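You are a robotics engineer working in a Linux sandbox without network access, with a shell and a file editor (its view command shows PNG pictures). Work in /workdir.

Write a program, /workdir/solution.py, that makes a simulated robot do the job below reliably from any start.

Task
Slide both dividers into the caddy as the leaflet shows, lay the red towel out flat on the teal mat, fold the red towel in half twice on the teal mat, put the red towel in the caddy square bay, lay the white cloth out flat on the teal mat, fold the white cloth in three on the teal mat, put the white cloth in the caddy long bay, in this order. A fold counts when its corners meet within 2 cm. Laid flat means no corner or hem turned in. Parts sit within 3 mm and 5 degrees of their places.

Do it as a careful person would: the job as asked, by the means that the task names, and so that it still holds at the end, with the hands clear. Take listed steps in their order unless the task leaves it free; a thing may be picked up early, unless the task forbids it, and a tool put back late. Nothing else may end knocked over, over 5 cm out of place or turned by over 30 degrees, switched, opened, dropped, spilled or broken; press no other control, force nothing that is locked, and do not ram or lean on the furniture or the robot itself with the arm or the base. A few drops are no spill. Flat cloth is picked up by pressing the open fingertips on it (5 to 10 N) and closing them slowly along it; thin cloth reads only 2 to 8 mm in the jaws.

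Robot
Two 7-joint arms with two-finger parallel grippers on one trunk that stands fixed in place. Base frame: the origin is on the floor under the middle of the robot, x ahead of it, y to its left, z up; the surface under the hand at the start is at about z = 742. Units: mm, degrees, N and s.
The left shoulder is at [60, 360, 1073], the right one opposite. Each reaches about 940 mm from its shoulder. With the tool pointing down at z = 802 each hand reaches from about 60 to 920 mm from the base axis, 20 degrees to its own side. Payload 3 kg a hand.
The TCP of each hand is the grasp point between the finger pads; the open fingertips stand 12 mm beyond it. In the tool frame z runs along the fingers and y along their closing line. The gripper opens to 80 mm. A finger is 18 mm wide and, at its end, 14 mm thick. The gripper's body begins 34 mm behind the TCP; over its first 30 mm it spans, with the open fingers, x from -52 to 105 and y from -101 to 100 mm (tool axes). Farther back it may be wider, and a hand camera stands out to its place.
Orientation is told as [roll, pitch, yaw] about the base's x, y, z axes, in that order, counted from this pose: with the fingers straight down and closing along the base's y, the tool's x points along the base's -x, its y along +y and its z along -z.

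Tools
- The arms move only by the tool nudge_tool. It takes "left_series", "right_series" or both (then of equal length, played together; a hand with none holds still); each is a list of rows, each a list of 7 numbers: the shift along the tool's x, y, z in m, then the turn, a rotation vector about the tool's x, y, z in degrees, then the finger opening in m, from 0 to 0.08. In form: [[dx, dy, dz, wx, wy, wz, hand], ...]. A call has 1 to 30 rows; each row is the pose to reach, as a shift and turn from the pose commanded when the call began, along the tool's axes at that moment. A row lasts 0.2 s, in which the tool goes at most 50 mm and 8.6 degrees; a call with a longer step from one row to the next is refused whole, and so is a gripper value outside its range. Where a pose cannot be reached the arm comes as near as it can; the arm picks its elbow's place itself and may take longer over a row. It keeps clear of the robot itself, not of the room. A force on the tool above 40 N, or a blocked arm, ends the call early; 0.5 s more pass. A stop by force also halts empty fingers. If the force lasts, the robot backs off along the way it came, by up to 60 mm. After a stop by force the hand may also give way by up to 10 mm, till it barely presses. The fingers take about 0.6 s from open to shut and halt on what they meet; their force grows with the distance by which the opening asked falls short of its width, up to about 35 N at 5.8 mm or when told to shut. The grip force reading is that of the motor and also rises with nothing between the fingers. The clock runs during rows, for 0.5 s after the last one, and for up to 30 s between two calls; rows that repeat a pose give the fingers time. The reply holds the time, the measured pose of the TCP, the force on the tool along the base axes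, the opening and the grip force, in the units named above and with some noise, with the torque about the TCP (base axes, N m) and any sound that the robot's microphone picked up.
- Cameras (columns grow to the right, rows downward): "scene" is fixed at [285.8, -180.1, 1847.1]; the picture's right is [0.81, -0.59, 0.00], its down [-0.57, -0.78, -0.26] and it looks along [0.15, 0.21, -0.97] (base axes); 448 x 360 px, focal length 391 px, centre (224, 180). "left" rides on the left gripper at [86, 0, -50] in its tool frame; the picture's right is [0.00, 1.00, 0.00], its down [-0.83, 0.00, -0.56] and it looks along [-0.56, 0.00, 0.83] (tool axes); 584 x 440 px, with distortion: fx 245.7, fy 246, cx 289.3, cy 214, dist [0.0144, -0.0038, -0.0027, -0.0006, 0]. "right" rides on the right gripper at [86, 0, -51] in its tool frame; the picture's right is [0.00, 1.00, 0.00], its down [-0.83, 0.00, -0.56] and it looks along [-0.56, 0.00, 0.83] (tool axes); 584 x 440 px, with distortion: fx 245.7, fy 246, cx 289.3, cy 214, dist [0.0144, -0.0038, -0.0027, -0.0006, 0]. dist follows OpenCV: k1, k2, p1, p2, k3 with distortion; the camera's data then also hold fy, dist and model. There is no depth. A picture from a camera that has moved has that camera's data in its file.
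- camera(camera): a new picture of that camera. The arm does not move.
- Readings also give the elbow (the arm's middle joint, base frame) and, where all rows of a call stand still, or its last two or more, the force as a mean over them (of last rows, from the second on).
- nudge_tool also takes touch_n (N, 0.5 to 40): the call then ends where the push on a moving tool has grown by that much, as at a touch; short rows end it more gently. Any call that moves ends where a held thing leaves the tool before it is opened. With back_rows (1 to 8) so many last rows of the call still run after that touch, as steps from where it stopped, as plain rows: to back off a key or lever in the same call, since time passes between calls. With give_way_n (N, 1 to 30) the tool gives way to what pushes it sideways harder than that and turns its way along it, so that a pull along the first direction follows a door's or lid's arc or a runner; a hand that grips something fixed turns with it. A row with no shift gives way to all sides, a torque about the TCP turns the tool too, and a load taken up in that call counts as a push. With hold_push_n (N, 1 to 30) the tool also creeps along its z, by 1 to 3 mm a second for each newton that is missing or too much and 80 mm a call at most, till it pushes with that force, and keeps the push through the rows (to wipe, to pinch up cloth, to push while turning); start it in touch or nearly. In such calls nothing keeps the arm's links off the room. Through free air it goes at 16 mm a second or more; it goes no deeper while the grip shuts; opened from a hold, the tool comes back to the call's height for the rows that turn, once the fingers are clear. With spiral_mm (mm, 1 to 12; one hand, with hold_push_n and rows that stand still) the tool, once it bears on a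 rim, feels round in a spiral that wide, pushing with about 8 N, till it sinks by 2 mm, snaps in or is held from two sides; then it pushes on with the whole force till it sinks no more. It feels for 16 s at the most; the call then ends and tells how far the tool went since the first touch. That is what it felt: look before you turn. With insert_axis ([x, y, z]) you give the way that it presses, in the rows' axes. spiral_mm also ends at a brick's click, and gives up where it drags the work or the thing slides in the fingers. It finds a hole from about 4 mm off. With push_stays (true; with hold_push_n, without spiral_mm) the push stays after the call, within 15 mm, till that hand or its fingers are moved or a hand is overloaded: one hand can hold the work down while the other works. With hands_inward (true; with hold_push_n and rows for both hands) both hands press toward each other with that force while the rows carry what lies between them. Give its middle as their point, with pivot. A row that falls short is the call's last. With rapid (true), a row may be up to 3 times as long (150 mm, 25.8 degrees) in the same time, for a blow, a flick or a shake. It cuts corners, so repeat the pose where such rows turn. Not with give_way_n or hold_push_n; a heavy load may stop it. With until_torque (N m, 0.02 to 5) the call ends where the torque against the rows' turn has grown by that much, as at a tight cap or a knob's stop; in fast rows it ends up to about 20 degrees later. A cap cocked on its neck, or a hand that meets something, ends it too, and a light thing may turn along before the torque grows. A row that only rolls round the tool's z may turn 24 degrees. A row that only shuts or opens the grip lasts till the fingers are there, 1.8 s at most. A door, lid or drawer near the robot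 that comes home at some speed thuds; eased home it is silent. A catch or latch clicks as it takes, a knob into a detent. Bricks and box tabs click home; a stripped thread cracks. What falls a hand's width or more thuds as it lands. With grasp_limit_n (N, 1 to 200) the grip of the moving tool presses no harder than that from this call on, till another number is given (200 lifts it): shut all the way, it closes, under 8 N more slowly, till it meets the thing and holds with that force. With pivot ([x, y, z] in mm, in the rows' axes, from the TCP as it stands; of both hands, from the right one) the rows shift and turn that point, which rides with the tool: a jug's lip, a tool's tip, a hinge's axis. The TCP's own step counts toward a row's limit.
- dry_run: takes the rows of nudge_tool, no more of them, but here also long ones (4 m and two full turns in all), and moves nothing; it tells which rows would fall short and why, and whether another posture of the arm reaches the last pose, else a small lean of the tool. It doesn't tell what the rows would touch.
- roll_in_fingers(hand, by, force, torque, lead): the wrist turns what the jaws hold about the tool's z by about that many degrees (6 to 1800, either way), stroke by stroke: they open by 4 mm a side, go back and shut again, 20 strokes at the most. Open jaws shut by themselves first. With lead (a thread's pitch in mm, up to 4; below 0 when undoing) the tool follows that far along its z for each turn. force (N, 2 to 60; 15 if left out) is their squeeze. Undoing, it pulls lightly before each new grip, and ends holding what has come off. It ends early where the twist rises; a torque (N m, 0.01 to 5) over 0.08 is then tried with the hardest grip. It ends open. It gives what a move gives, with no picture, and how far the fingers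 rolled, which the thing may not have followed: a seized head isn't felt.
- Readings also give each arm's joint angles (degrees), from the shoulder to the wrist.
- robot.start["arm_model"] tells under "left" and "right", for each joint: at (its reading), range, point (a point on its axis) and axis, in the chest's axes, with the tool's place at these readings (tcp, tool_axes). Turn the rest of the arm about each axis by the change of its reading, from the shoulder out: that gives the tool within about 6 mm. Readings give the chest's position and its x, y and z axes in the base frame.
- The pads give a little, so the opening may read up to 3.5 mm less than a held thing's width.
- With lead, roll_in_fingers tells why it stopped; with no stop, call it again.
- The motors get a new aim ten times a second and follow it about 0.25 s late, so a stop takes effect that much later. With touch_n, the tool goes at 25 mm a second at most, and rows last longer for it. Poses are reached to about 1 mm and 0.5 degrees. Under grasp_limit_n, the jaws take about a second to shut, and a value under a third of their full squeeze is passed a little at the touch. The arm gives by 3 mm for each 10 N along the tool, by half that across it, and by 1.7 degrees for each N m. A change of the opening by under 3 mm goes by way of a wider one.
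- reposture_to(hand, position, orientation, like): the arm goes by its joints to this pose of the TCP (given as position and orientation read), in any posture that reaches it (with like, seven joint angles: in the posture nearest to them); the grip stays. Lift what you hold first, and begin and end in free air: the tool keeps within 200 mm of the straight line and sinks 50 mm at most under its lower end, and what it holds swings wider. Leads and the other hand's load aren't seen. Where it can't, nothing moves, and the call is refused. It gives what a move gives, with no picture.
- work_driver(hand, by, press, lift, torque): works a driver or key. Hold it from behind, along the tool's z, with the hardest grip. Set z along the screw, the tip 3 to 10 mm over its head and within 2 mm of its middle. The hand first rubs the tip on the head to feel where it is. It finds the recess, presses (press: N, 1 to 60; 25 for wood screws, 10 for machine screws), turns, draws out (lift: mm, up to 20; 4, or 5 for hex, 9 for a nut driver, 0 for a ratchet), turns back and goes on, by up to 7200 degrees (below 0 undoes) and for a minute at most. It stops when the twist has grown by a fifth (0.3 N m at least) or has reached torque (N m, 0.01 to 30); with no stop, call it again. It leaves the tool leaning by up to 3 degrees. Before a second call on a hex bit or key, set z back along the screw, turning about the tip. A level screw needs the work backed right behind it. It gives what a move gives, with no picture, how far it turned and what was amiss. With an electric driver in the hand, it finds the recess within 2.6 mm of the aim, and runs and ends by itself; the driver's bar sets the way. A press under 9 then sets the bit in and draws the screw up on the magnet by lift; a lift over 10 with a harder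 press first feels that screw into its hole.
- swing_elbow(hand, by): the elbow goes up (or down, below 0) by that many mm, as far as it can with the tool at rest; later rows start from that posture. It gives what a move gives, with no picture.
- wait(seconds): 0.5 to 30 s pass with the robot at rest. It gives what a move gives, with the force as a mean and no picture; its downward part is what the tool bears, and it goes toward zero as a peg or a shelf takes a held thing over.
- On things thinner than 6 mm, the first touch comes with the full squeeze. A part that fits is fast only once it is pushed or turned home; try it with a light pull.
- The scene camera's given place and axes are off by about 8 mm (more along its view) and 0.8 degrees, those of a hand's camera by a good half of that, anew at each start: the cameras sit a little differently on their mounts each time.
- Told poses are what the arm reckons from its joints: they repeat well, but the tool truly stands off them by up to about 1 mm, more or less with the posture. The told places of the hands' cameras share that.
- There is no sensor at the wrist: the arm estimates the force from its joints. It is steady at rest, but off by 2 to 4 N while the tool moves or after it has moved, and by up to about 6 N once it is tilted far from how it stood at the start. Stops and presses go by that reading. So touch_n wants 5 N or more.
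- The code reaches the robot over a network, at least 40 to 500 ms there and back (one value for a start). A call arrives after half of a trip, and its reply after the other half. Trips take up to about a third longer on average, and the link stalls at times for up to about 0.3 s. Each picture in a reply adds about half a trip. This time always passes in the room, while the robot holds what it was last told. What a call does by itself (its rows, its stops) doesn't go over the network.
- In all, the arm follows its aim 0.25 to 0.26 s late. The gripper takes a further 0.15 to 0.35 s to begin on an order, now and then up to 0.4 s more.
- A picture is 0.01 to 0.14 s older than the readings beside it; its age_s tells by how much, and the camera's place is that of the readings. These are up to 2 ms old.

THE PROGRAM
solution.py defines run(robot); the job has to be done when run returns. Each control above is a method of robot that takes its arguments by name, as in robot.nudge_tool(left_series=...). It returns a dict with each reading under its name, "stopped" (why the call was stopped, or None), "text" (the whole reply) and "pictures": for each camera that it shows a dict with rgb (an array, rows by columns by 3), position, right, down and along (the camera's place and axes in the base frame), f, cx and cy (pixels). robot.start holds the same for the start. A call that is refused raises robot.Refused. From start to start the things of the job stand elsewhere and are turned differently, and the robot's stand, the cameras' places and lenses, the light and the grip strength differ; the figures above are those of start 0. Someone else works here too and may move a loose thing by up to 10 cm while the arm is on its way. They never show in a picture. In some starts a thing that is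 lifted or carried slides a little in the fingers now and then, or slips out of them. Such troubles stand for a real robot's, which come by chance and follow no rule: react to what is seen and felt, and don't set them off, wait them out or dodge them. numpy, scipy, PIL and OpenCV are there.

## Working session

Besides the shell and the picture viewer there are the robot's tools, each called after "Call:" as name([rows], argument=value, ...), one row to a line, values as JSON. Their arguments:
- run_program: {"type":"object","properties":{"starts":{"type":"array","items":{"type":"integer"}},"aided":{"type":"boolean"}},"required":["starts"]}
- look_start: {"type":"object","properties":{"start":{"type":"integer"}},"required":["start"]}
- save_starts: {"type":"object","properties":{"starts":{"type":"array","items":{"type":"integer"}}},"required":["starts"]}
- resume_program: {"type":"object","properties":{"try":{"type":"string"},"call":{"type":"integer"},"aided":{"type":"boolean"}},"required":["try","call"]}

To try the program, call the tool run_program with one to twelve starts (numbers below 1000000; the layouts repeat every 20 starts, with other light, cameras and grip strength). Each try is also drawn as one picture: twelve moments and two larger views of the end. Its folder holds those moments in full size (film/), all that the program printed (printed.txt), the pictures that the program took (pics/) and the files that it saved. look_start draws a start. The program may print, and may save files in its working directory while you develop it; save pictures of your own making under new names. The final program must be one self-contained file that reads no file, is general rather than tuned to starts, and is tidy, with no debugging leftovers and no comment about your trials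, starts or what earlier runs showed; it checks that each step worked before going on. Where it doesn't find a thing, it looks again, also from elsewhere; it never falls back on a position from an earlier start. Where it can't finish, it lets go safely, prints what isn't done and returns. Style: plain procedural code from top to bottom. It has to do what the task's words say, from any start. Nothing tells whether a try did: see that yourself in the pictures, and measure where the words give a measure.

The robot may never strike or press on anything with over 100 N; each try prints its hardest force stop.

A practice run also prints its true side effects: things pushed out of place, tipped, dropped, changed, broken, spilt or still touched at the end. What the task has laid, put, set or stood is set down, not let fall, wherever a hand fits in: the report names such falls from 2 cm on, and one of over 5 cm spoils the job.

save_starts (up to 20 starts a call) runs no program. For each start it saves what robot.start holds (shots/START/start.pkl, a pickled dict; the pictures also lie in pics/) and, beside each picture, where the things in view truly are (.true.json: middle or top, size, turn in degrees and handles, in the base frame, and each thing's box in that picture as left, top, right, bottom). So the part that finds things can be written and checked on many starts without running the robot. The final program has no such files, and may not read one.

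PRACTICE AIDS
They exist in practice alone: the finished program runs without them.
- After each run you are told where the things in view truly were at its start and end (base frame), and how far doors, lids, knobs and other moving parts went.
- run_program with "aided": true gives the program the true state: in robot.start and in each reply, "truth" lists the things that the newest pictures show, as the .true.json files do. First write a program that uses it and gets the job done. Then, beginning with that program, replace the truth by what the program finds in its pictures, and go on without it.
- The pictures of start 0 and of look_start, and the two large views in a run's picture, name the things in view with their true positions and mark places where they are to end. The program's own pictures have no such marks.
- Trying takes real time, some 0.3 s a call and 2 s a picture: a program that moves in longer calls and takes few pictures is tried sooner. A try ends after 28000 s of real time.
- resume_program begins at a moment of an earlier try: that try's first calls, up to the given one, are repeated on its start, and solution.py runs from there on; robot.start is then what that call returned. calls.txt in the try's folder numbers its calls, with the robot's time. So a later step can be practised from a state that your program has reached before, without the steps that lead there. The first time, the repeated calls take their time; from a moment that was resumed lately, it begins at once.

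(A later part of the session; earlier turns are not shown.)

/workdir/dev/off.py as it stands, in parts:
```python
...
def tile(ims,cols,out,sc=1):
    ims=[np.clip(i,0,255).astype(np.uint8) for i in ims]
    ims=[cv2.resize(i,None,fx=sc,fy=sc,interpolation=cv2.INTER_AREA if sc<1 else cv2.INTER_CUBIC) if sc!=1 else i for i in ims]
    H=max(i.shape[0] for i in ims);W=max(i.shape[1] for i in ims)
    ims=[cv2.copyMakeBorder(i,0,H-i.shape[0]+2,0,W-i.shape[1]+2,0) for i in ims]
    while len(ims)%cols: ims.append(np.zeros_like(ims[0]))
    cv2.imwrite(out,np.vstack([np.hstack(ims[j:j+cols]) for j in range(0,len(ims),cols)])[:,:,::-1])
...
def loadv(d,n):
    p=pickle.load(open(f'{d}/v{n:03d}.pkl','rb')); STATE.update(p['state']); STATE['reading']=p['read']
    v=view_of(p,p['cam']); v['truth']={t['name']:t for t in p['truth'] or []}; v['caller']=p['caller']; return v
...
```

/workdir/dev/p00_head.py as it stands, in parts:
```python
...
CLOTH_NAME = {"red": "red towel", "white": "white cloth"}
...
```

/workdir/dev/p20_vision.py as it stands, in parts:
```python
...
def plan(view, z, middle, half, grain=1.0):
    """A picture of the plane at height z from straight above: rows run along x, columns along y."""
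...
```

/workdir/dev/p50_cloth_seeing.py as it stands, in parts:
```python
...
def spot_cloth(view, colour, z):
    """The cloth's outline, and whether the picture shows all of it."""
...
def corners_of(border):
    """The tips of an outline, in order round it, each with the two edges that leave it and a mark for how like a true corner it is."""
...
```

```bash
cd /workdir/dev; cat p50_cloth_seeing.py p60_cloth.py dbg.py e8.py sheet.py
```

```text
# ---------------------------------------------------------------- seeing cloth

def white_mask(chart):
    """What is pale and colourless on the bench, leaving out the caddy and whatever stands behind the mat."""
    grey = colour_mask(chart["rgb"], "grey")
    coloured = ndimage.binary_opening(~grey & chart["seen"] & (chart["rgb"].sum(axis=-1) > 90), iterations=4)
    if not coloured.any():
        return coloured
    bench = np.zeros(grey.shape, np.uint8)
    cv2.fillConvexPoly(bench, cv2.convexHull(np.argwhere(blobs(coloured, 1)[0])[:, ::-1].astype(np.int32)), 1)
    size = CADDY_SIZE + 6
    for box in (box_corners(STATE["caddy"]["middle"], STATE["caddy"]["angle"], size, size, 0),
                box_corners(on_mat(MAT_SIZE[0] / 2 + 208, 0), mat_heading(), 400, MAT_SIZE[1], 0)):
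        cv2.fillConvexPoly(bench, np.int32((box[:, :2] - chart["origin"]) / chart["grain"])[:, ::-1], 0)
    return grey & (bench > 0) & (chart["rgb"][..., 1] > 0.7 * np.median(chart["rgb"][coloured, 1]))


def spot_cloth(view, colour, z):
    """The cloth's outline, and whether the picture shows all of it."""
    chart = plan(view, z, view["place"], 380)
    mask = colour_mask(chart["rgb"], "red") if colour == "red" else white_mask(chart)
    mask = ndimage.binary_opening(mask & chart["seen"], iterations=2)
    hidden = ~ndimage.binary_erosion(chart["seen"], iterations=3)
    found = []
    for part in blobs(mask, 6000)[:4]:
        border = resampled(outline(chart, part))
        if box_round(border)[2] < 1.55 * CLOTH_SIDE and box_round(border)[3] > 45:
            found.append((border, not (part & hidden).any()))
    return max(found, key=lambda each: each[1]) if found else None


def see_cloth(colour, near):
    """Look down on the cloth, which is thought to lie near this point, and give its outline."""
    z = STATE["mat"]["z"] + 2
    for _ in range(4):
        hand = "left" if near[1] > -170 else "right"
        stand_aside(other(hand))
        found = spot_cloth(look_down(hand, np.minimum(near + [5, 0], [650, 440]), 360), colour, z)
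        border, whole = found or search(lambda view: spot_cloth(view, colour, z), CLOTH_NAME[colour])
        was, near = near, (border.min(axis=0) + border.max(axis=0)) / 2
        if found and whole and np.linalg.norm(near - was) < 130:
            return border
    raise Trouble(f"the {CLOTH_NAME[colour]} is not seen whole")


def resampled(border, spacing=1.0):
    """A closed line, smoothed and with evenly spaced points."""
    border = ndimage.gaussian_filter1d(border.astype(float), 1.2, axis=0, mode="wrap")
    loop = np.vstack([border, border[:1]])
    run = np.concatenate([[0.0], np.cumsum(np.linalg.norm(np.diff(loop, axis=0), axis=1))])
    marks = np.arange(0, run[-1], spacing)
    return np.column_stack([np.interp(marks, run, loop[:, k]) for k in (0, 1)])


def corners_of(border):
    """The tips of an outline, in order round it, each with the two edges that leave it and a mark for how like a true corner it is."""
    count = len(border)
    ahead, behind = np.roll(border, -14, axis=0) - border, border - np.roll(border, 14, axis=0)
    bend = np.degrees(np.arctan2(behind[:, 0] * ahead[:, 1] - behind[:, 1] * ahead[:, 0], np.sum(ahead * behind, axis=1)))
    corners = []
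    for k in np.flatnonzero((bend > 42) & (bend == ndimage.maximum_filter1d(bend, 25, mode="wrap"))):
        edges, waviness = [], 0.0
        for way in (1, -1):
            points = border[(k + way * np.arange(4, 30)) % count]
            direction = np.linalg.svd(points - points.mean(axis=0), full_matrices=False)[2][0]
            direction *= np.sign(direction @ (points[-1] - points[0]))
            edges.append((points.mean(axis=0), direction))
            waviness += np.std((points - points.mean(axis=0)) @ across(direction))
        angle = (heading(edges[1][1]) - heading(edges[0][1])) % 360
        tip, bluntness = border[k], 10.0
        if 30 < angle < 140:
            meeting = edges[0][0] + edges[0][1] * np.linalg.solve(np.column_stack([edges[0][1], -edges[1][1]]), edges[1][0] - edges[0][0])[0]
            bluntness = np.linalg.norm(meeting - tip)
            tip = meeting if bluntness < 4 else tip
        flaw = abs(angle - 88) / 25 + waviness / 1.5 + max(bluntness - 2, 0) / 4
        corners.append({"tip": tip, "index": k, "angle": angle, "inward": towards(heading(edges[0][1]) + angle / 2), "flaw": flaw})
    return corners


# ---------------------------------------------------------------- handling cloth
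TUNE = dict(push=7, rows=10, wide=40.0, high=220, press=0, inset=30, back=8)


def over_mat(xy, height):
    """The place for the TCP that has the fingertips this high over the mat's level."""
    return at(xy, STATE["mat"]["z"] + TIP + height)


def easy_yaw(hand, closing):
    """The yaw, easiest on the wrist, that has the fingers close along this direction."""
    return wrapped(heading(closing) + 90, -50 * SIDE[hand], 180)


def pinch(spots, wide):
    """Press the open fingertips on the cloth and close them slowly along it; spots maps a hand to its point and yaw."""
    go({hand: [(at(position(hand), max(position(hand)[2], over_mat(xy, 90)[2])),), (over_mat(xy, 90), turned(yaw), wide),
               (over_mat(xy, 40),)] for hand, (xy, yaw) in spots.items()}, rest=1)
    move({hand: (over_mat(xy, 7), turned(yaw)) for hand, (xy, yaw) in spots.items()}, step=5.0, touch_n=10)
    grips = [wide] * 5 + list(np.linspace(wide, 0, TUNE["rows"] + 1)[1:]) + [0.0]
    if play({hand: [(position(hand), axes(hand), grip) for grip in grips] for hand in spots}, hold_push_n=TUNE["push"]):
        show("pinch stopped", list(spots))  #D
        set_grip({hand: 0.0 for hand in spots}, 2)
    show("pinched", list(spots))  #D
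    move({hand: (position(hand) + 10 * UP, None, 0.0) for hand in spots}, step=5.0, rest=2)
    log("raised", *[opening(hand) for hand in spots])  #D
    if not all(holding(hand) for hand in spots):
        release(spots)
        raise Trouble("the fingers did not catch the cloth")


def carry(goals, step=24.0, rest=0):
    """Move with cloth in the fingers."""
    paths = route(goals, step, rest)
    for _ in range(3):
        why = play(paths)
        if not all(holding(hand) for hand in goals):
            raise Trouble("the cloth slipped out of the fingers")
        if not why:
            return
        show("carry stopped")  #D
        reached = int(np.argmin(sum(np.linalg.norm([row[0] - position(hand) for row in path], axis=1) for hand, path in paths.items())))
        paths = {hand: path[reached:] for hand, path in paths.items()}
    raise Trouble(why)


def release(hands, wide=36.0):
    """Open the fingers and draw them up out of the cloth."""
    play({hand: [(position(hand), axes(hand), wide)] * 2 + [(position(hand) + rise * UP, axes(hand), wide) for rise in (4, 12, 28, 55)]
          for hand in hands})


def spread(hands, outward):
    """Open the fingers on the mat, which smooths out the pleat that they held."""
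    if TUNE["press"]:
        grips = [0.0] * 4 + list(np.linspace(0, 44, 9)[1:]) + [44.0]
        play({hand: [(position(hand), axes(hand), grip) for grip in grips] for hand in hands}, hold_push_n=TUNE["press"])
        show("spread", hands)  #D
    release(hands, 44.0)


def side_by_side(middle, gap, height, turn=0.0):
    """Waypoints for both hands, this far apart about a point, with their cameras outward."""
    return {hand: (over_mat(middle + SIDE[hand] * gap / 2 * across(towards(turn)), height), turned(turn - 90 * SIDE[hand]))
            for hand in HANDS}


def together(*steps):
    return {hand: [step[hand] for step in steps] for hand in HANDS}


def hands_gap():
    return np.linalg.norm(position("left") - position("right"))


def draw_out(corner):
    """Lift the cloth by one corner and trail it across the mat, which opens it out."""
    spot = corner["tip"] + 34 * corner["inward"]
    hand = "left" if stretch_to("left", spot) < REACH - 40 else "right"
    stand_aside(other(hand))
    yaw = easy_yaw(hand, across(corner["inward"]))
    pinch({hand: (spot, yaw)}, TUNE["wide"])
    way = across(towards(mat_heading())) * (-1 if spot[1] > on_mat(0, -60)[1] else 1)
    start, end = on_mat(-30, 40) - 150 * way, on_mat(-30, 40) + 110 * way
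    yaw = wrapped(yaw + heading(way) - heading(-corner["inward"]), -50 * SIDE[hand], 360)
    yaw = np.clip(yaw, -50 * SIDE[hand] - 90, -50 * SIDE[hand] + 90)
    high = TUNE["high"]
    carry({hand: [(over_mat(spot, high * 0.8),), (over_mat(start, high), turned(yaw)), (over_mat(end - 30 * way, 45),), (over_mat(end, 25),),
                  (over_mat(end - 6 * way, 6),)]}, rest=1)
    spread([hand], way)
    return end - 140 * way


def lay_out(left, right, inward):
    """Lift the cloth by the two corners of a hem, draw the hem straight, and trail the cloth onto the mat."""
    along = unit(left - right)
    turn = heading(along) - 90
    inset = TUNE["inset"]
    pinch({"left": (left - 17 * along + inset * inward, turn - 90), "right": (right + 17 * along + inset * inward, turn + 90)}, TUNE["wide"])
    way = towards(mat_heading()) * -np.sign(inward @ towards(mat_heading()))
    middle = on_mat(-20, 12)
    end = middle + (CLOTH_SIDE / 2 - inset - 12) * way
    start, gap = end - 265 * way, hands_gap()
    carry(together({hand: (over_mat(position(hand), 90),) for hand in HANDS}, side_by_side(start, gap, 245, mat_heading())), step=30.0)
    move(side_by_side(start, CLOTH_SIDE - 10, 245, mat_heading()), step=4.0, touch_n=6)
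    gap = hands_gap() - 7
    log("gap", gap)  #D
    carry(together(*[side_by_side(end + ahead * way, gap, height, mat_heading())
                     for ahead, height in ((-255, 240), (-25, 40), (TUNE["back"], 24), (0, 5))]), step=22.0, rest=1)
    shot("left", "laid%d" % STATE["reading"]["time"])  #D
    spread(HANDS, way)
    return middle


def best_hem(border, corners):
    """The two corners most likely to be the ends of one hem that both hands can take, and how doubtful that is."""
    best = (math.inf, None)
    for first, second in itertools.permutations(corners, 2):
        chord = second["tip"] - first["tip"]
        length, inward = np.linalg.norm(chord), across(unit(chord))
        slant = abs(wrapped(heading(chord) - 90, 0, 180))
        if not 0.76 * CLOTH_SIDE < length < 1.08 * CLOTH_SIDE or slant > 58:
            continue
        between = np.roll(border, -first["index"], axis=0)[:(second["index"] - first["index"]) % len(border)]
        bulge = (between - first["tip"]) @ inward
        left, right = sorted((first["tip"], second["tip"]), key=lambda tip: -tip[1])
        if max(stretch_to("left", left), stretch_to("right", right)) > REACH - 15:
            continue
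        doubt = (first["flaw"] + second["flaw"] + abs(length - CLOTH_SIDE) / 25 + max(-bulge.min() - 4, 0) / 8
                 + max(bulge.max() - 12, 0) / 20 + slant / 90)
        best = min(best, (doubt, (left, right, inward)), key=lambda option: option[0])
    return best


def box_of(border):
    """The least rectangle round an outline, and how far its worst corner is from the outline."""
    middle, angle, length, width = box_round(border)
    gaps = [np.linalg.norm(border - corner[:2], axis=1).min() for corner in box_corners(middle, angle, length, width, 0)]
    return {"middle": middle, "angle": angle, "length": length, "width": width, "gap": max(gaps),
            "area": cv2.contourArea(border.astype(np.float32))}


def lies_flat(border):
    box = box_of(border)
    return box["width"] > CLOTH_SIDE - 12 and box["gap"] < 14 and box["area"] > 0.92 * CLOTH_SIDE ** 2


def flatten(colour, near):
    for _ in range(TUNE["rounds"]):
        border = see_cloth(colour, near)
        near = border.mean(axis=0)
        dcloth(colour, border)  #D
        if lies_flat(border):
            return border
        corners = corners_of(border)
        doubt, hem = best_hem(border, corners)
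        try:
            if doubt < 4.5:
                log("LAY", doubt, *hem)  #D
                near = lay_out(*hem)
            else:
                corner = min(corners, key=lambda corner: corner["flaw"])
                log("DRAW", doubt, corner["tip"], corner["flaw"])  #D
                near = draw_out(corner)
        except Trouble as trouble:
            print(f"{CLOTH_NAME[colour]}: {trouble}")
            log("TROUBLE", trouble); show()  #D
            let_go()
    raise Trouble(f"the {CLOTH_NAME[colour]} does not lie flat")


def crease_spots(box, ahead):
    """Where the hands pinch a square cloth at its two sides, this far ahead of its middle."""
    turn = wrapped(box["angle"], 0, 90)
    middle = box["middle"] + ahead * towards(turn)
    return {hand: (middle + SIDE[hand] * (CLOTH_SIDE / 2 - 18) * across(towards(turn)), turn - 90 * SIDE[hand]) for hand in HANDS}, turn


def fold_in_half(box):
    """Lift the cloth along its middle until both halves hang, and trail it back onto the mat."""
    spots, turn = crease_spots(box, 0)
    pinch(spots, TUNE["wide"])
    gap, way, end = hands_gap() + 2, -towards(mat_heading()), on_mat(-100, 12)
    carry(together(side_by_side(box["middle"], gap, 70, turn), side_by_side(end - 175 * way, gap, 135, mat_heading())))
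    carry(together(*[side_by_side(end + ahead * way, gap, height, mat_heading()) for ahead, height in ((-165, 130), (-20, 16), (0, 6))]),
          step=18.0, rest=1)
    release(HANDS)
    return end - 50 * way


def fold_across(box):
    """Fold the doubled cloth again, lifting it by its middle with one hand."""
    along = towards(wrapped(box["angle"], 90, 180))
    stand_aside("right")
    pinch({"left": (box["middle"], easy_yaw("left", along))}, TUNE["wide"] + 10)
    way, end = -across(towards(mat_heading())), on_mat(-40, -40)
    carry({"left": [(over_mat(box["middle"], 80),), (over_mat(end - 175 * way, 140), turned(easy_yaw("left", way)))]})
    shot("scene", "hang%d" % STATE["reading"]["time"])  #D
    carry({"left": [(over_mat(end + ahead * way, height),) for ahead, height in ((-165, 135), (-20, 20), (0, 9))]}, step=18.0, rest=1)
    release(["left"])
    return end - 50 * way


def fold_in_three(box):
    """Pinch the cloth a third of the way in and draw that crease over to the opposite hem."""
    spots, turn = crease_spots(box, CLOTH_SIDE / 6)
    pinch(spots, TUNE["wide"])
    gap, way = hands_gap() + 2, -towards(turn)
    end = box["middle"] + (CLOTH_SIDE / 2 - 20) * way
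    carry(together(*[side_by_side(end + ahead * way, gap, height, turn) for ahead, height in ((-130, 30), (-75, 42), (-25, 24), (0, 7))]),
          step=16.0, rest=1)
    release(HANDS)
    return end - 30 * way


# ---- debugging helpers (not part of the final program)
import pickle, time, json
_T0 = time.time()
_STARTS = [[440.7, 390.9, 1061.3, 482.9, -54.1, 1009.8], [567.7, 380.4, 1040.0, 558.8, -120.7, 1001.8], [484.6, 297.8, 989.7, 409.2, -33.4, 1062.1], [543.4, 417.4, 992.3, 481.3, -61.7, 1011.0], [444.5, 288.9, 980.6, 482.6, -48.0, 1041.8], [448.1, 360.9, 1049.0, 538.0, -112.3, 989.2], [492.8, 434.7, 1067.6, 621.3, -107.8, 1082.1], [507.5, 372.0, 1026.2, 482.2, -53.0, 1015.3], [522.2, 314.7, 1016.4, 407.7, -43.5, 1079.7], [492.3, 339.7, 1021.4, 600.6, -125.3, 1082.4], [548.1, 420.9, 1014.2, 406.9, -55.6, 1047.4], [482.6, 345.3, 1042.8, 408.4, -41.6, 1068.1], [538.2, 365.0, 1080.3, 478.6, -78.6, 1016.0], [399.6, 351.4, 1047.3, 577.4, -138.1, 985.7], [511.2, 396.5, 981.2, 581.6, -145.9, 1032.3], [469.8, 300.3, 1062.8, 667.0, -125.9, 1005.1], [430.6, 339.7, 1015.6, 409.0, -33.8, 1086.0], [574.8, 385.6, 1053.0, 409.4, -35.6, 1048.1], [544.4, 383.7, 1066.9, 615.1, -102.4, 1083.8], [452.5, 311.0, 1042.3, 614.8, -114.5, 1047.4]]
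def variant(robot):
    p = np.array(robot.start["left_position"] + robot.start["right_position"])
    return int(np.argmin([np.linalg.norm(p - q) for q in _STARTS]))
def log(*a):
    with open("log.txt", "a") as f:
        print("[%.0f|%.0f]" % (STATE["reading"]["time"], time.time() - _T0), *[np.round(x, 1).tolist() if isinstance(x, (np.ndarray, float, np.floating)) else x for x in a], file=f)
def show(tag="", hands=HANDS):
    r = STATE["reading"]
    log(tag, *[f"{h[0]}: {r[h+'_position']} {r[h+'_orientation']} F{r[h+'_wrist_force']} w{r[h+'_grip_width']} g{r[h+'_grasp_force']}" for h in hands], r["stopped"] or "")
def tfind(name, r=None):
    for t in (r or STATE["reading"]).get("truth") or []:
        if t["name"] == name: return t
def tshow(name, tag=""):
    t = tfind(name)
    if t and "own_corners" in t: log(tag, name, [[int(v) for v in c] for c in t["own_corners"]], "open", t["lies_open"], "top", t["top_z"])
    elif t: log(tag, name, t.get("centre"), t.get("yaw"), t.get("tilt"))
    return t
def shot(cam, name):
    r = STATE["robot"].camera(camera=cam)
    q = dict(r["pictures"][cam]); q["truth"] = r.get("truth"); q["cam"] = cam
    q["read"] = {k: v for k, v in STATE["reading"].items() if k not in ("pictures", "truth", "arm_model")}
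    pickle.dump(q, open(name + ".pkl", "wb"))
    if r.get("truth"): STATE["reading"]["truth"] = r["truth"]
    return q
def dbegin(robot):
    STATE.update(robot=robot, reading=robot.start, grip={h: (0.0 if robot.start[h + "_grasp_force"] > 10 else robot.start[h + "_grip_width"]) for h in HANDS})
    STATE.update(balance={h: np.ones(3, np.float32) for h in HANDS}, mount={h: np.zeros(6) for h in HANDS}, mat={"z": SURFACE})
_N = [0]
def look(hand):
    _N[0] += 1
    r = STATE["robot"].camera(camera=hand)
    q = dict(r["pictures"][hand]); q["truth"] = r.get("truth"); q["cam"] = hand
    q["read"] = {k: v for k, v in STATE["reading"].items() if k not in ("pictures", "truth", "arm_model")}
    q["state"] = {k: v for k, v in STATE.items() if k not in ("robot", "reading")}
    import sys
    q["caller"] = [sys._getframe(k).f_code.co_name for k in (1, 2)]
    pickle.dump(q, open("v%03d.pkl" % _N[0], "wb"))
    if r.get("truth"): STATE["reading"]["truth"] = r["truth"]
    log("look", _N[0], hand, *q["caller"])
    return view_of(q, hand)
def dcloth(colour, border, tag=""):
    b = box_of(border)
    log("CLOTH", _N[0], tag, b["middle"], b["angle"], "LxW", b["length"], b["width"], "gap", b["gap"], "area%", 100 * b["area"] / CLOTH_SIDE ** 2)
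    tshow(CLOTH_NAME[colour])
def quick(robot):
    """Stand-in for the survey: one calibration of the left camera."""
    STATE["mat"] = {"middle": np.array([525.0, 40.0]), "angle": 0.0, "length": 340.0, "width": 320.0, "z": 742.0}
    STATE["caddy"] = {"middle": np.array([510.0, -295.0]), "angle": 0.0}
    park("right"); calibrate("left")
def run(robot):
    dbegin(robot); v=variant(robot)
    col=('red','white')[v%2]; k=v//2
    TUNE.update(rounds=6, high=(150,240,340)[k%3], press=(0,4)[k//3], push=(6,9)[k%2], rows=(8,14)[(k//2)%2])
    log(col,TUNE)
    try:
        quick(robot)
        b=flatten(col,np.array([450.0,310.0]) if col=='red' else np.array([620.0,300.0]))
        for f in ((fold_in_half,fold_across) if col=='red' else (fold_in_three,)):
            near=f(box_of(b)); b=see_cloth(col,near); dcloth(col,b,f.__name__)
    except Trouble as t:
        print('FAILED',t)
# usage: sheet.py run [starts...] : plan pictures at each CLOTH line, one row per start
exec(open('/workdir/dev/off.py').read())
n=int(sys.argv[1]); want=[int(a) for a in sys.argv[2:]]; rows=[]; S=int(os.environ.get('S',190)); C=int(os.environ.get('C',8))
for d in runs(n):
    s=int(d.split('start')[1])
    if want and s not in want: continue
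    ims=[]; L=[l.split() for l in open(d+'/log.txt')]
    for i,l in enumerate(L):
        if l[1:2]==['CLOTH']:
            v=loadv(d,int(l[2])); txt=' '.join(l); mid=np.array(eval(txt[txt.index('[',2):txt.index(']',txt.index('[',2))+1]))
            c=plan(v,STATE['mat']['z']+2,mid,175,1.0); im=cv2.resize(np.clip(c['rgb']*1.15,0,255).astype(np.uint8),(S,S),interpolation=cv2.INTER_AREA)
            for t in v['truth'].values():
                if 'own_corners' in t:
                    for p in t['own_corners']: cv2.circle(im,tuple(int(x) for x in ((np.array(p[:2])-c['origin'])*S/351)[::-1]),3,(0,255,0))
            act=[m[1] for m in L[i+1:i+3] if m[1] in('LAY','DRAW')]
            cv2.putText(im,f"{s}:{l[2]} {act[0] if act else ''}",(2,11),0,0.4,(255,255,0),1); ims.append(im)
    if os.environ.get('LAST'): ims=ims[-int(os.environ['LAST']):]
    if not os.environ.get('PACK'):
        while len(ims)%C: ims.append(np.zeros((S,S,3),np.uint8))
    rows+=ims
tile(rows,C,'v/a.png')
```

```bash
cd /workdir; python3 dev/sheet.py 9 0 2 4 6 8 10; cp v/a.png v/a1.png; python3 dev/sheet.py 9 1 3 5 7 9 11; cp v/a.png v/a2.png; cat dev/off.py
```

```text
# offline helpers
import glob,pickle,sys,os
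os.chdir('/workdir')
for f in sorted(glob.glob('dev/p[0-9][0-9]_*.py')): exec(open(f).read())
STATE.update(balance={h:np.ones(3,np.float32) for h in HANDS}, mount={h:np.zeros(6) for h in HANDS})
np.set_printoptions(precision=2,suppress=True,linewidth=200)
def load(f):
    p=pickle.load(open(f,'rb')); STATE['reading']=p['read']; return view_of(p,p['cam'])
def runs(n): return [d for d in sorted(glob.glob(f'runs/{n:03d}_*'),key=lambda d:int(d.split('start')[1]))]
def tile(ims,cols,out,sc=1):
    ims=[np.clip(i,0,255).astype(np.uint8) for i in ims]
    ims=[cv2.resize(i,None,fx=sc,fy=sc,interpolation=cv2.INTER_AREA if sc<1 else cv2.INTER_CUBIC) if sc!=1 else i for i in ims]
    H=max(i.shape[0] for i in ims);W=max(i.shape[1] for i in ims)
    ims=[cv2.copyMakeBorder(i,0,H-i.shape[0]+2,0,W-i.shape[1]+2,0) for i in ims]
    while len(ims)%cols: ims.append(np.zeros_like(ims[0]))
    cv2.imwrite(out,np.vstack([np.hstack(ims[j:j+cols]) for j in range(0,len(ims),cols)])[:,:,::-1])
def log(*a): print(*[np.round(x, 1).tolist() if isinstance(x, (np.ndarray, float, np.floating)) else x for x in a])
def show(*a): pass
def tshow(*a): pass
def loadv(d,n):
    p=pickle.load(open(f'{d}/v{n:03d}.pkl','rb')); STATE.update(p['state']); STATE['reading']=p['read']
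    v=view_of(p,p['cam']); v['truth']={t['name']:t for t in p['truth'] or []}; v['caller']=p['caller']; return v
def calls(d): return [(int(l.split()[2]),l.split()[3:]) for l in open(d+'/log.txt') if l.split()[1:2]==['look']]
```

View /workdir/v/a1.png

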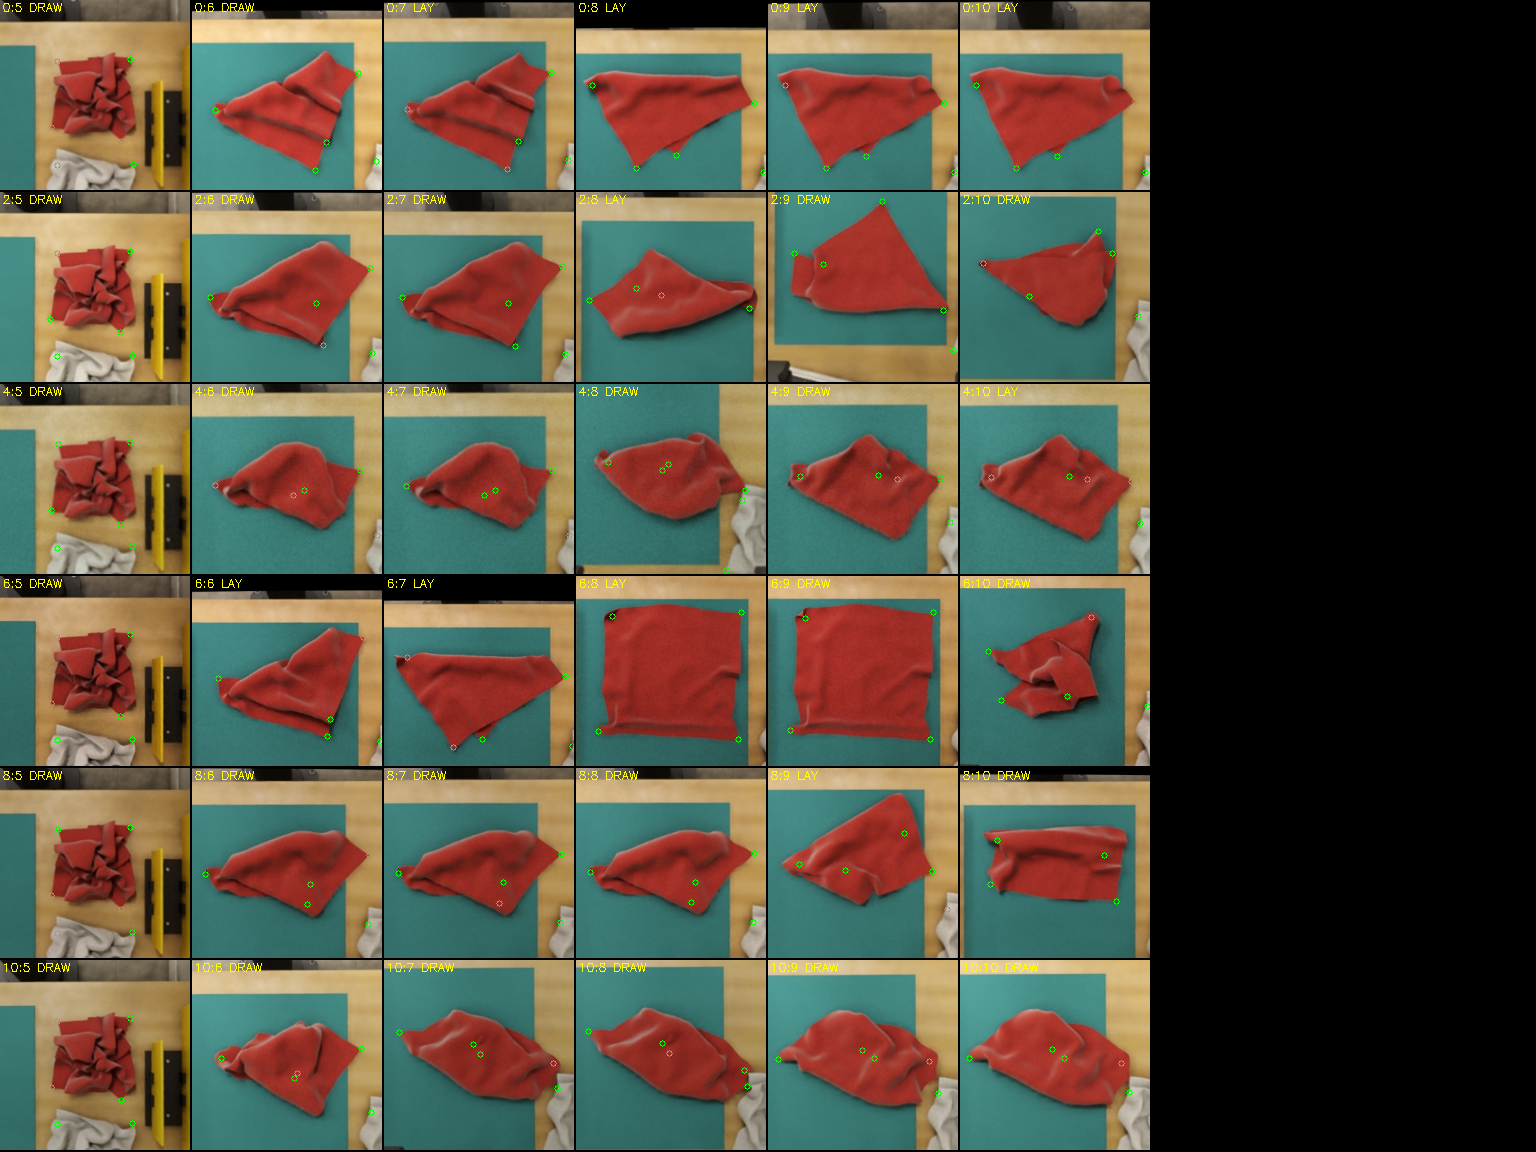

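View /workdir/v/a2.png

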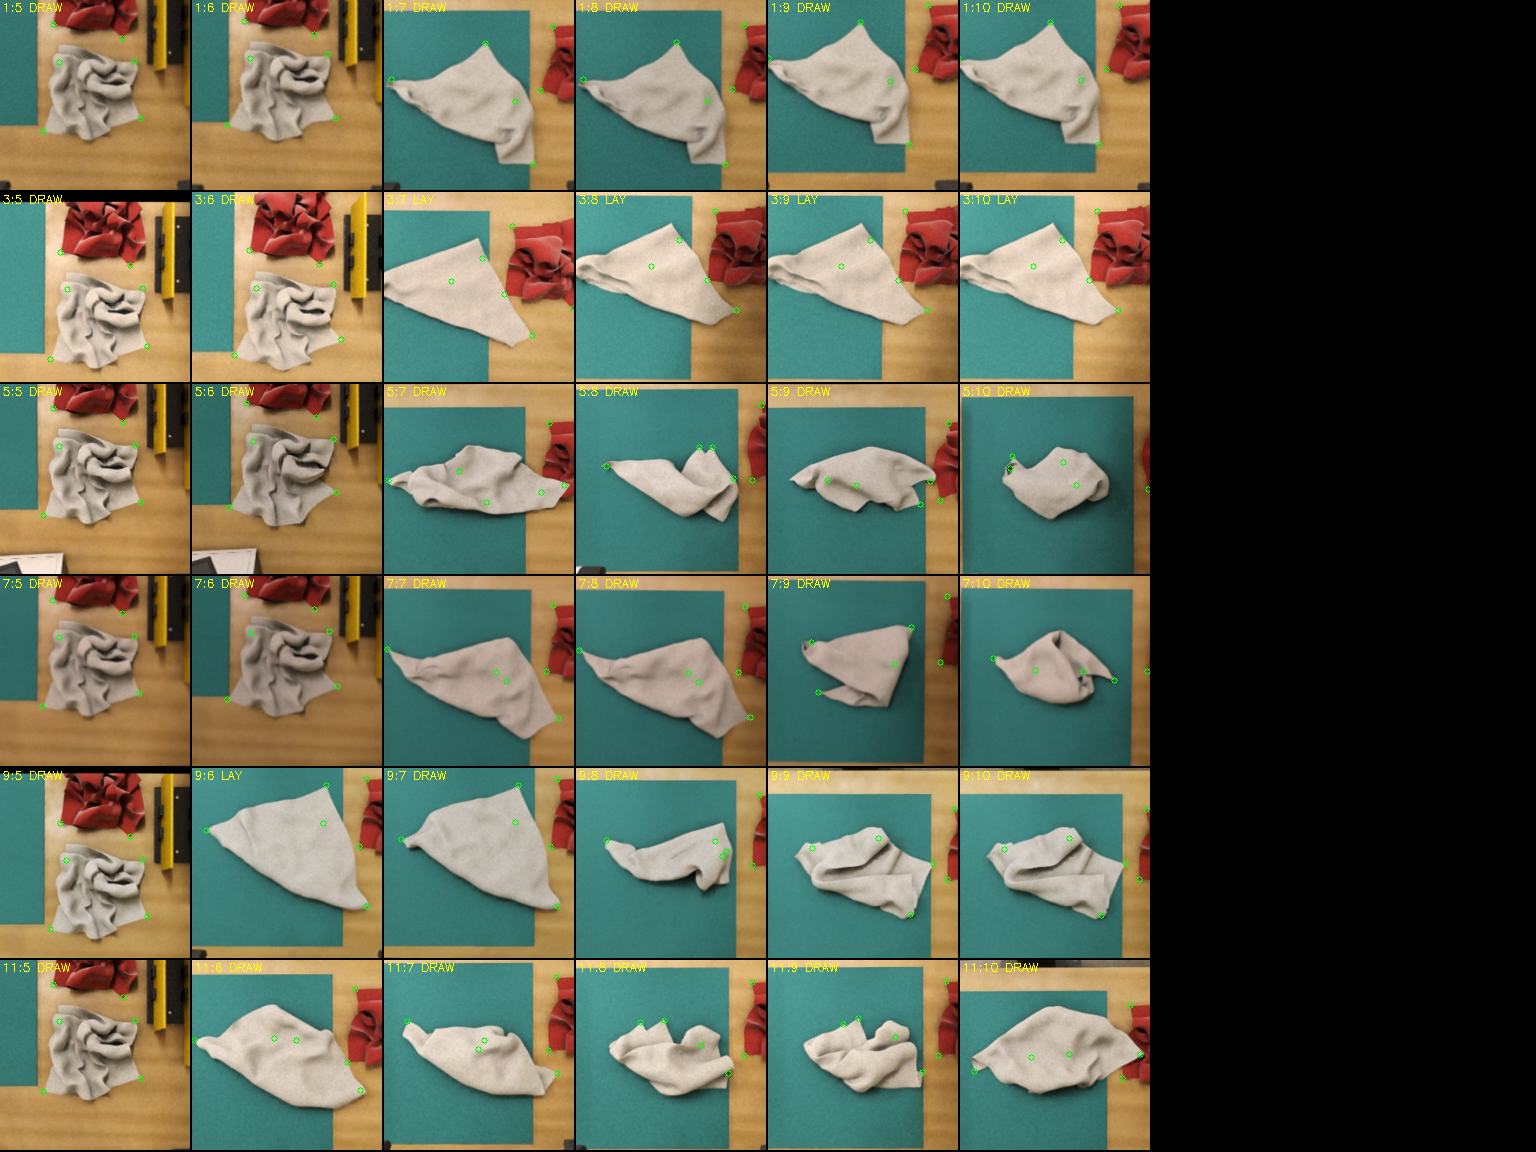

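```bash
cd /workdir; for s in 0 1 2 3 6 7; do echo "== $s"; grep -E "pinch|raised|TROUBLE|LAY|DRAW|gap [0-9.]+$|carry" runs/009_start$s/log.txt | cut -c1-260 | sed 's/, /,/g'; done
```

```text
== 0
[24|25] DRAW 15.6 [529.5,357.7] 0.6
[43|66] pinched l: [496.1,356.9,758.9] [0.7,-0.4,1.9] F[-1.4,-1.4,6.8] w3.2 g9.4 
[45|75] raised 3.2
[61|115] DRAW 4.7 [413.4,207.0] 0.7
[78|144] pinched l: [420.7,173.6,755.7] [0.1,-0.1,-76.4] F[-2.6,-0.6,8.9] w1.2 g0.0 
[81|148] raised 0.0
[83|150] TROUBLE the fingers did not catch the cloth
[90|158] LAY 4.3 [377.1,149.0] [469.4,-54.9] [0.9,0.4]
[108|192] pinched l: [412.0,145.5,756.6] [0.1,0.1,-65.7] F[-0.6,-1.0,6.0] w2.8 g5.2 r: [489.9,-25.4,757.2] [-0.3,-0.1,114.5] F[-1.5,1.5,6.1] w3.8 g5.6 
[110|199] raised 2.8 3.4
[116|218] gap 232.9
[132|247] LAY 2.8 [448.2,219.3] [569.8,2.8] [-0.9,-0.5]
[146|269] pinched l: [430.7,188.9,755.9] [-0.3,-0.3,-61.0] F[-6.3,3.0,22.1] w2.0 g34.4 r: [535.4,3.1,756.5] [-0.4,0.2,119.3] F[1.0,1.6,4.1] w0.0 g27.2 
[148|274] raised 2.0 0.0
[151|278] TROUBLE the fingers did not catch the cloth
[160|286] LAY 3.1 [446.6,218.1] [571.4,2.4] [-0.9,-0.5]
[178|315] pinched l: [428.9,188.6,756.4] [0.2,0.0,-60.5] F[-2.1,-1.0,5.4] w1.8 g35.0 r: [538.0,2.4,756.3] [-0.2,0.0,119.9] F[0.2,0.8,6.7] w0.0 g1.1 
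[180|320] raised 1.8 0.0
[183|323] TROUBLE the fingers did not catch the cloth
[192|330] LAY 3.2 [443.7,220.3] [572.4,0.8] [-0.9,-0.5]
[209|356] pinched l: [425.8,188.7,756.6] [-0.3,-0.3,-59.5] F[-2.8,-3.5,6.5] w3.0 g7.6 r: [538.5,1.0,756.4] [-0.2,0.0,120.5] F[-1.9,-1.3,5.6] w0.0 g27.5 
[211|361] raised 2.6 0.0
[214|366] TROUBLE the fingers did not catch the cloth
== 1
[24|25] DRAW 14.3 [679.7,391.0] 0.3
[47|71] pinched l: [665.9,359.7,753.6] [0.5,0.3,-114.9] F[-1.6,-0.7,6.5] w1.2 g1.0 
[49|77] raised 0.0
[52|80] TROUBLE the fingers did not catch the cloth
[59|89] DRAW 15.7 [572.5,388.1] 0.8
[81|138] pinched l: [597.0,363.7,754.1] [-0.2,-0.3,-46.8] F[0.6,0.0,6.2] w3.1 g10.3 
[83|144] raised 3.1
[97|181] DRAW 10.0 [413.7,118.1] 0.7
[104|188] pinch stopped l: [447.5,112.4,755.8] [0.1,-0.1,-8.0] F[-2.0,-0.6,0.7] w30.4 g0.5 stopped in row 6 (left hand): the force on the tool passed its limit at 40 N (the readings are from after the stop); the commanded pose is now the measured one
[107|194] pinched l: [447.2,113.3,755.8] [0.1,-0.1,-8.0] F[-2.0,-1.0,-1.5] w0.0 g26.3 
[109|198] raised 0.0
[112|200] TROUBLE the fingers did not catch the cloth
[119|207] DRAW 8.0 [413.9,117.8] 0.9
[127|215] pinch stopped l: [447.7,112.6,755.5] [0.0,-0.1,-8.1] F[-1.6,-0.2,1.7] w30.0 g0.0 stopped in row 6 (left hand): the force on the tool passed its limit at 40 N (the readings are from after the stop); the commanded pose is now the measured one
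[130|221] pinched l: [447.7,112.5,755.8] [0.0,-0.1,-8.1] F[-0.4,-1.5,-0.2] w0.0 g27.5 
[132|226] raised 0.0
[134|227] TROUBLE the fingers did not catch the cloth
[141|234] DRAW 6.3 [413.8,117.6] 1.0
[150|245] pinch stopped l: [447.9,112.8,755.7] [0.0,0.2,-9.0] F[-0.6,0.4,1.8] w30.0 g0.1 stopped in row 7 (left hand): the force on the tool passed its limit at 40 N (the readings are from after the stop); the commanded pose is now the measured one
[156|257] pinched l: [447.8,112.8,755.9] [0.0,0.2,-9.0] F[-0.9,1.2,0.7] w0.0 g0.0 
[158|261] raised 0.0
[161|263] TROUBLE the fingers did not catch the cloth
[168|269] DRAW 6.2 [414.4,117.4] 0.5
[176|277] pinch stopped l: [448.7,113.1,755.6] [0.0,-0.1,-7.2] F[-2.1,1.1,2.1] w39.8 g0.1 stopped in row 5 (left hand): the force on the tool passed its limit at 40 N (the readings are from after the stop); the commanded pose is now the measured one
[182|288] pinched l: [449.0,113.1,755.8] [0.0,-0.2,-7.2] F[-0.5,0.4,0.0] w0.0 g0.6 
[184|291] raised 0.0
[187|293] TROUBLE the fingers did not catch the cloth
== 2
[22|25] DRAW 14.7 [530.4,357.5] 0.9
[30|43] pinched l: [497.7,356.0,759.2] [0.7,-0.1,2.3] F[-2.9,0.8,9.8] w2.9 g24.0 
[32|49] raised 2.9
[48|89] DRAW 5.6 [420.6,236.6] 0.2
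[56|98] pinch stopped l: [428.3,202.5,756.7] [-0.1,-0.1,-77.8] F[1.2,0.4,0.9] w39.6 g0.0 stopped in row 4 (left hand): the force on the tool passed its limit at 40 N (the readings are from after the stop); the commanded pose is now the measured one
[61|112] pinched l: [428.5,202.4,756.2] [-0.2,-0.1,-77.8] F[0.8,-1.3,3.9] w1.1 g0.7 
[63|116] raised 0.7
[66|118] TROUBLE the fingers did not catch the cloth
[72|125] DRAW 5.4 [470.7,-64.0] 0.9
[88|152] pinched l: [484.8,-33.2,756.1] [-0.4,-0.2,-115.3] F[-5.6,1.9,8.8] w5.8 g3.6 
[90|157] raised 2.9
[106|195] LAY 4.4 [519.7,199.2] [571.4,-51.5] [-1.0,-0.2]
[122|234] pinched l: [492.5,175.6,756.5] [0.2,0.0,-78.4] F[-2.4,-1.1,8.2] w4.7 g3.9 r: [541.7,-40.3,756.5] [-0.6,0.2,101.8] F[1.9,-0.4,10.5] w2.9 g24.4 
[124|241] raised 2.5 2.5
[129|257] gap 232.9
[144|286] DRAW 7.9 [429.4,80.6] 0.7
[151|292] pinch stopped l: [463.0,73.5,756.4] [-0.1,0.0,-10.9] F[0.4,-0.5,1.0] w40.0 g0.3 stopped in row 4 (left hand): the force on the tool passed its limit at 40 N (the readings are from after the stop); the commanded pose is now the measured one
[157|303] pinched l: [462.9,73.6,756.7] [-0.1,-0.1,-10.8] F[0.4,-1.3,-1.1] w3.6 g5.2 
[158|307] raised 3.6
[171|334] DRAW 7.4 [419.9,165.3] 1.7
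[181|352] pinch stopped l: [454.5,159.3,757.5] [-0.2,0.1,-7.8] F[-1.8,-0.5,1.0] w4.3 g0.2 stopped in row 12 (left hand): the held thing left the tool; the commanded pose is now the measured one
[182|355] pinched l: [454.6,159.2,757.5] [-0.3,0.1,-8.3] F[0.2,0.8,0.5] w1.8 g24.1 
[184|359] raised 1.8
== 3
[20|21] DRAW 8.0 [681.7,390.6] 0.4
[31|39] pinched l: [668.2,360.4,753.8] [0.3,0.1,-115.7] F[-1.3,-2.4,8.8] w0.0 g21.4 
[33|44] raised 0.0
[35|49] TROUBLE the fingers did not catch the cloth
[42|56] DRAW 9.1 [701.2,200.0] 0.4
[57|81] pinched l: [690.3,231.8,753.4] [0.3,-0.1,-69.9] F[-1.5,-1.8,9.3] w3.8 g3.7 
[59|87] raised 2.2
[73|122] LAY 3.9 [587.8,279.1] [528.9,36.2] [-1.0,0.2]
[86|147] pinched l: [556.2,269.1,753.5] [0.5,0.0,-103.7] F[-1.0,0.7,7.9] w0.0 g21.7 r: [504.0,61.3,756.0] [-0.1,-0.3,76.5] F[-0.8,2.4,7.7] w2.5 g27.2 
[87|153] raised 0.0 2.5
[90|157] TROUBLE the fingers did not catch the cloth
[97|164] LAY 4.4 [567.8,280.4] [405.8,161.6] [0.6,-0.8]
[104|170] TROUBLE a hand did not get to its place
[112|177] LAY 4.2 [567.9,282.1] [405.7,161.2] [0.6,-0.8]
[118|183] TROUBLE a hand did not get to its place
[126|189] LAY 4.4 [568.4,282.1] [404.7,159.8] [0.6,-0.8]
[131|194] TROUBLE a hand did not get to its place
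== 6
[22|24] DRAW 14.9 [532.0,358.8] 0.4
[35|54] pinched l: [499.6,356.9,759.4] [0.7,-0.4,4.1] F[-1.0,0.4,8.9] w7.2 g23.6 
[36|61] raised 3.0
[54|103] LAY 3.7 [365.1,149.5] [459.4,-61.4] [0.9,0.4]
[64|120] pinch stopped l: [400.9,145.9,756.9] [0.2,-0.3,-66.0] F[-3.3,2.3,10.0] w30.0 g0.0 r: [480.8,-33.3,755.8] [-0.3,0.2,114.1] F[-1.2,1.9,3.0] w30.6 g0.0 stopped in row 8 (left hand): the force on the tool passed its limit at 40 N (the readings
[70|136] pinched l: [400.6,145.6,757.2] [0.1,-0.3,-66.1] F[-0.7,0.3,3.4] w2.7 g4.9 r: [481.4,-32.4,757.8] [-0.8,0.0,114.2] F[0.7,3.8,5.9] w4.2 g12.3 
[72|142] raised 2.4 2.4
[77|157] gap 232.2
[100|201] LAY 3.3 [449.9,225.6] [584.0,19.3] [-0.8,-0.5]
[116|235] pinched l: [433.8,194.8,757.5] [0.1,0.1,-57.2] F[-0.5,0.7,0.9] w2.1 g38.9 r: [549.9,17.7,755.4] [-0.2,-0.1,123.1] F[-4.0,-0.7,12.8] w8.1 g19.1 
[118|240] raised 2.4 1.5
[123|253] gap 218.0
[145|293] LAY 3.9 [383.7,186.8] [385.1,-66.4] [1.0,0.0]
[153|302] pinch stopped l: [414.1,169.9,757.5] [0.1,0.2,-89.5] F[1.0,-0.4,-0.1] w39.9 g0.0 r: [415.1,-49.4,756.7] [-0.1,-0.1,90.1] F[0.2,0.1,3.5] w40.2 g0.0 stopped in row 4 (left hand): the force on the tool passed its limit at 40 N (the readings 
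[159|312] pinched l: [413.6,170.0,756.8] [0.1,0.2,-89.4] F[-0.5,0.2,2.4] w1.8 g0.0 r: [414.8,-49.5,756.9] [0.0,-0.1,90.1] F[-1.2,1.2,0.8] w0.0 g28.6 
[161|315] raised 0.0 0.0
[164|316] TROUBLE the fingers did not catch the cloth
[171|323] DRAW 5.0 [385.0,185.9] 0.4
[178|329] pinch stopped l: [407.8,160.3,758.0] [0.0,-0.1,-49.8] F[0.1,-0.4,0.6] w39.9 g0.1 stopped in row 5 (left hand): the force on the tool passed its limit at 40 N (the readings are from after the stop); the commanded pose is now the measured one
[184|339] pinched l: [407.7,160.3,756.4] [0.0,-0.1,-49.8] F[-1.3,0.9,3.0] w2.7 g8.3 
[186|343] raised 2.7
[201|378] DRAW 8.9 [554.4,148.8] 0.5
[213|404] pinch stopped l: [540.7,117.7,761.3] [0.4,-0.3,-116.4] F[-0.2,-0.1,3.5] w19.2 g1.2 stopped in row 12 (left hand): the held thing left the tool; the commanded pose is now the measured one
[219|419] pinched l: [541.0,117.3,761.6] [0.5,-0.4,-116.5] F[-1.1,-1.2,3.3] w7.8 g16.2 
[221|424] raised 7.5
== 7
[25|23] DRAW 14.4 [681.7,391.3] 0.2
[48|69] pinched l: [669.0,359.8,753.9] [0.6,0.1,-115.8] F[2.1,-0.3,8.9] w1.7 g0.0 
[51|74] raised 0.0
[53|79] TROUBLE the fingers did not catch the cloth
[61|87] DRAW 16.0 [578.8,387.8] 1.2
[74|111] pinched l: [600.0,359.8,754.8] [-0.2,-0.4,-51.2] F[-0.6,-0.4,8.3] w2.3 g33.8 
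[77|117] raised 2.3
[95|164] DRAW inf [596.3,249.6] 0.2
[109|182] pinched l: [587.3,217.1,754.9] [0.2,0.2,-106.6] F[4.2,-1.6,6.6] w0.0 g32.3 
[112|186] raised 0.0
[114|189] TROUBLE the fingers did not catch the cloth
[124|197] DRAW 5.8 [592.4,249.2] 0.5
[141|221] pinched l: [584.3,216.2,754.7] [0.5,0.0,-106.1] F[0.5,-1.7,9.4] w1.4 g42.3 
[143|226] raised 1.4
[163|271] DRAW 5.6 [444.0,179.8] 0.9
[185|313] pinched l: [463.1,150.4,759.0] [-0.1,0.1,-60.3] F[3.6,3.4,8.6] w8.1 g14.3 
[188|320] raised 2.3
[205|371] DRAW 14.9 [545.0,132.0] 1.3
[220|398] pinched l: [532.9,99.5,756.6] [0.4,-0.2,-111.7] F[-1.1,0.1,9.5] w2.3 g41.7 
[222|404] raised 2.3
```

```bash
cd /workdir; cat > /tmp/a.py <<'E'
exec(open('/workdir/dev/off.py').read())
ims=[]
for d,n,mid,col in (('runs/009_start2',5,(450,305),'red'),('runs/009_start3',5,(635,300),'white')):
    v=loadv(d,n); c=plan(v,744,np.array(mid),125,1/2.6); im=np.clip(c['rgb']*1.25,0,255).astype(np.uint8).copy()
    t=v['truth'][CLOTH_NAME[col]]; print(t)
    for p in t['own_corners']: cv2.circle(im,tuple(int(x) for x in ((np.array(p[:2])-c['origin'])*2.6)[::-1]),5,(0,255,0))
    b,_=spot_cloth(v,col,744)
    for k in corners_of(b):
        q=tuple(int(x) for x in ((k['tip']-c['origin'])*2.6)[::-1]); cv2.putText(im,'%.1f'%k['flaw'],q,0,0.5,(0,0,255),1)
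    ims.append(im)
tile(ims,2,'v/a.png')
E
python3 /tmp/a.py; grep -h "open" runs/009_start6/log.txt | cut -c1-200; which gcc cc g++ clang; python3 -c "import mujoco" ; python3 -c "import numba"; nproc
```

```text
{'name': 'red towel', 'centre': [449.0, 310.0, 756.0], 'corners': [[533.0, 359.0, 741.0], [382.0, 377.0, 753.0], [386.0, 243.0, 742.0], [508.0, 230.0, 749.0]], 'top_z': 790.0, 'own_corners': [[382.0, 377.0, 753.0], [386.0, 243.0, 742.0], [508.0, 230.0, 749.0], [533.0, 359.0, 741.0]], 'lies_open': 0.31}
{'name': 'white cloth', 'centre': [624.0, 300.0, 755.0], 'corners': [[681.0, 391.0, 741.0], [575.0, 381.0, 741.0], [546.0, 240.0, 746.0], [705.0, 211.0, 741.0]], 'top_z': 792.0, 'own_corners': [[575.0, 381.0, 741.0], [577.0, 242.0, 741.0], [705.0, 211.0, 741.0], [681.0, 391.0, 741.0]], 'lies_open': 0.36}
[22|24]  red towel [[382, 377, 753], [386, 242, 742], [508, 230, 749], [533, 359, 741]] open 0.3 top 790.0
[54|103]  red towel [[568, 143, 752], [384, 210, 743], [536, 148, 743], [460, -58, 753]] open 0.4 top 781.0
[100|201]  red towel [[579, 20, 756], [448, 228, 741], [564, 75, 744], [412, -65, 743]] open 0.5 top 772.0
[145|293]  red towel [[601, -77, 747], [617, 181, 744], [382, 187, 743], [390, -52, 766]] open 0.9 top 766.0
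[171|323]  red towel [[601, -77, 747], [617, 181, 744], [383, 187, 743], [393, -50, 753]] open 0.9 top 760.0
[201|378]  red towel [[565, -28, 743], [556, 94, 782], [474, -52, 757], [411, 138, 749]] open 0.4 top 787.0
2which: no gcc in (/usr/local/sbin:/usr/local/bin:/usr/sbin:/usr/bin:/sbin:/bin)
which: no cc in (/usr/local/sbin:/usr/local/bin:/usr/sbin:/usr/bin:/sbin:/bin)
which: no g++ in (/usr/local/sbin:/usr/local/bin:/usr/sbin:/usr/bin:/sbin:/bin)
which: no clang in (/usr/local/sbin:/usr/local/bin:/usr/sbin:/usr/bin:/sbin:/bin)
Traceback (most recent call last):
  File "<string>", line 1, in <module>
    import numba
ModuleNotFoundError: No module named 'numba'
```

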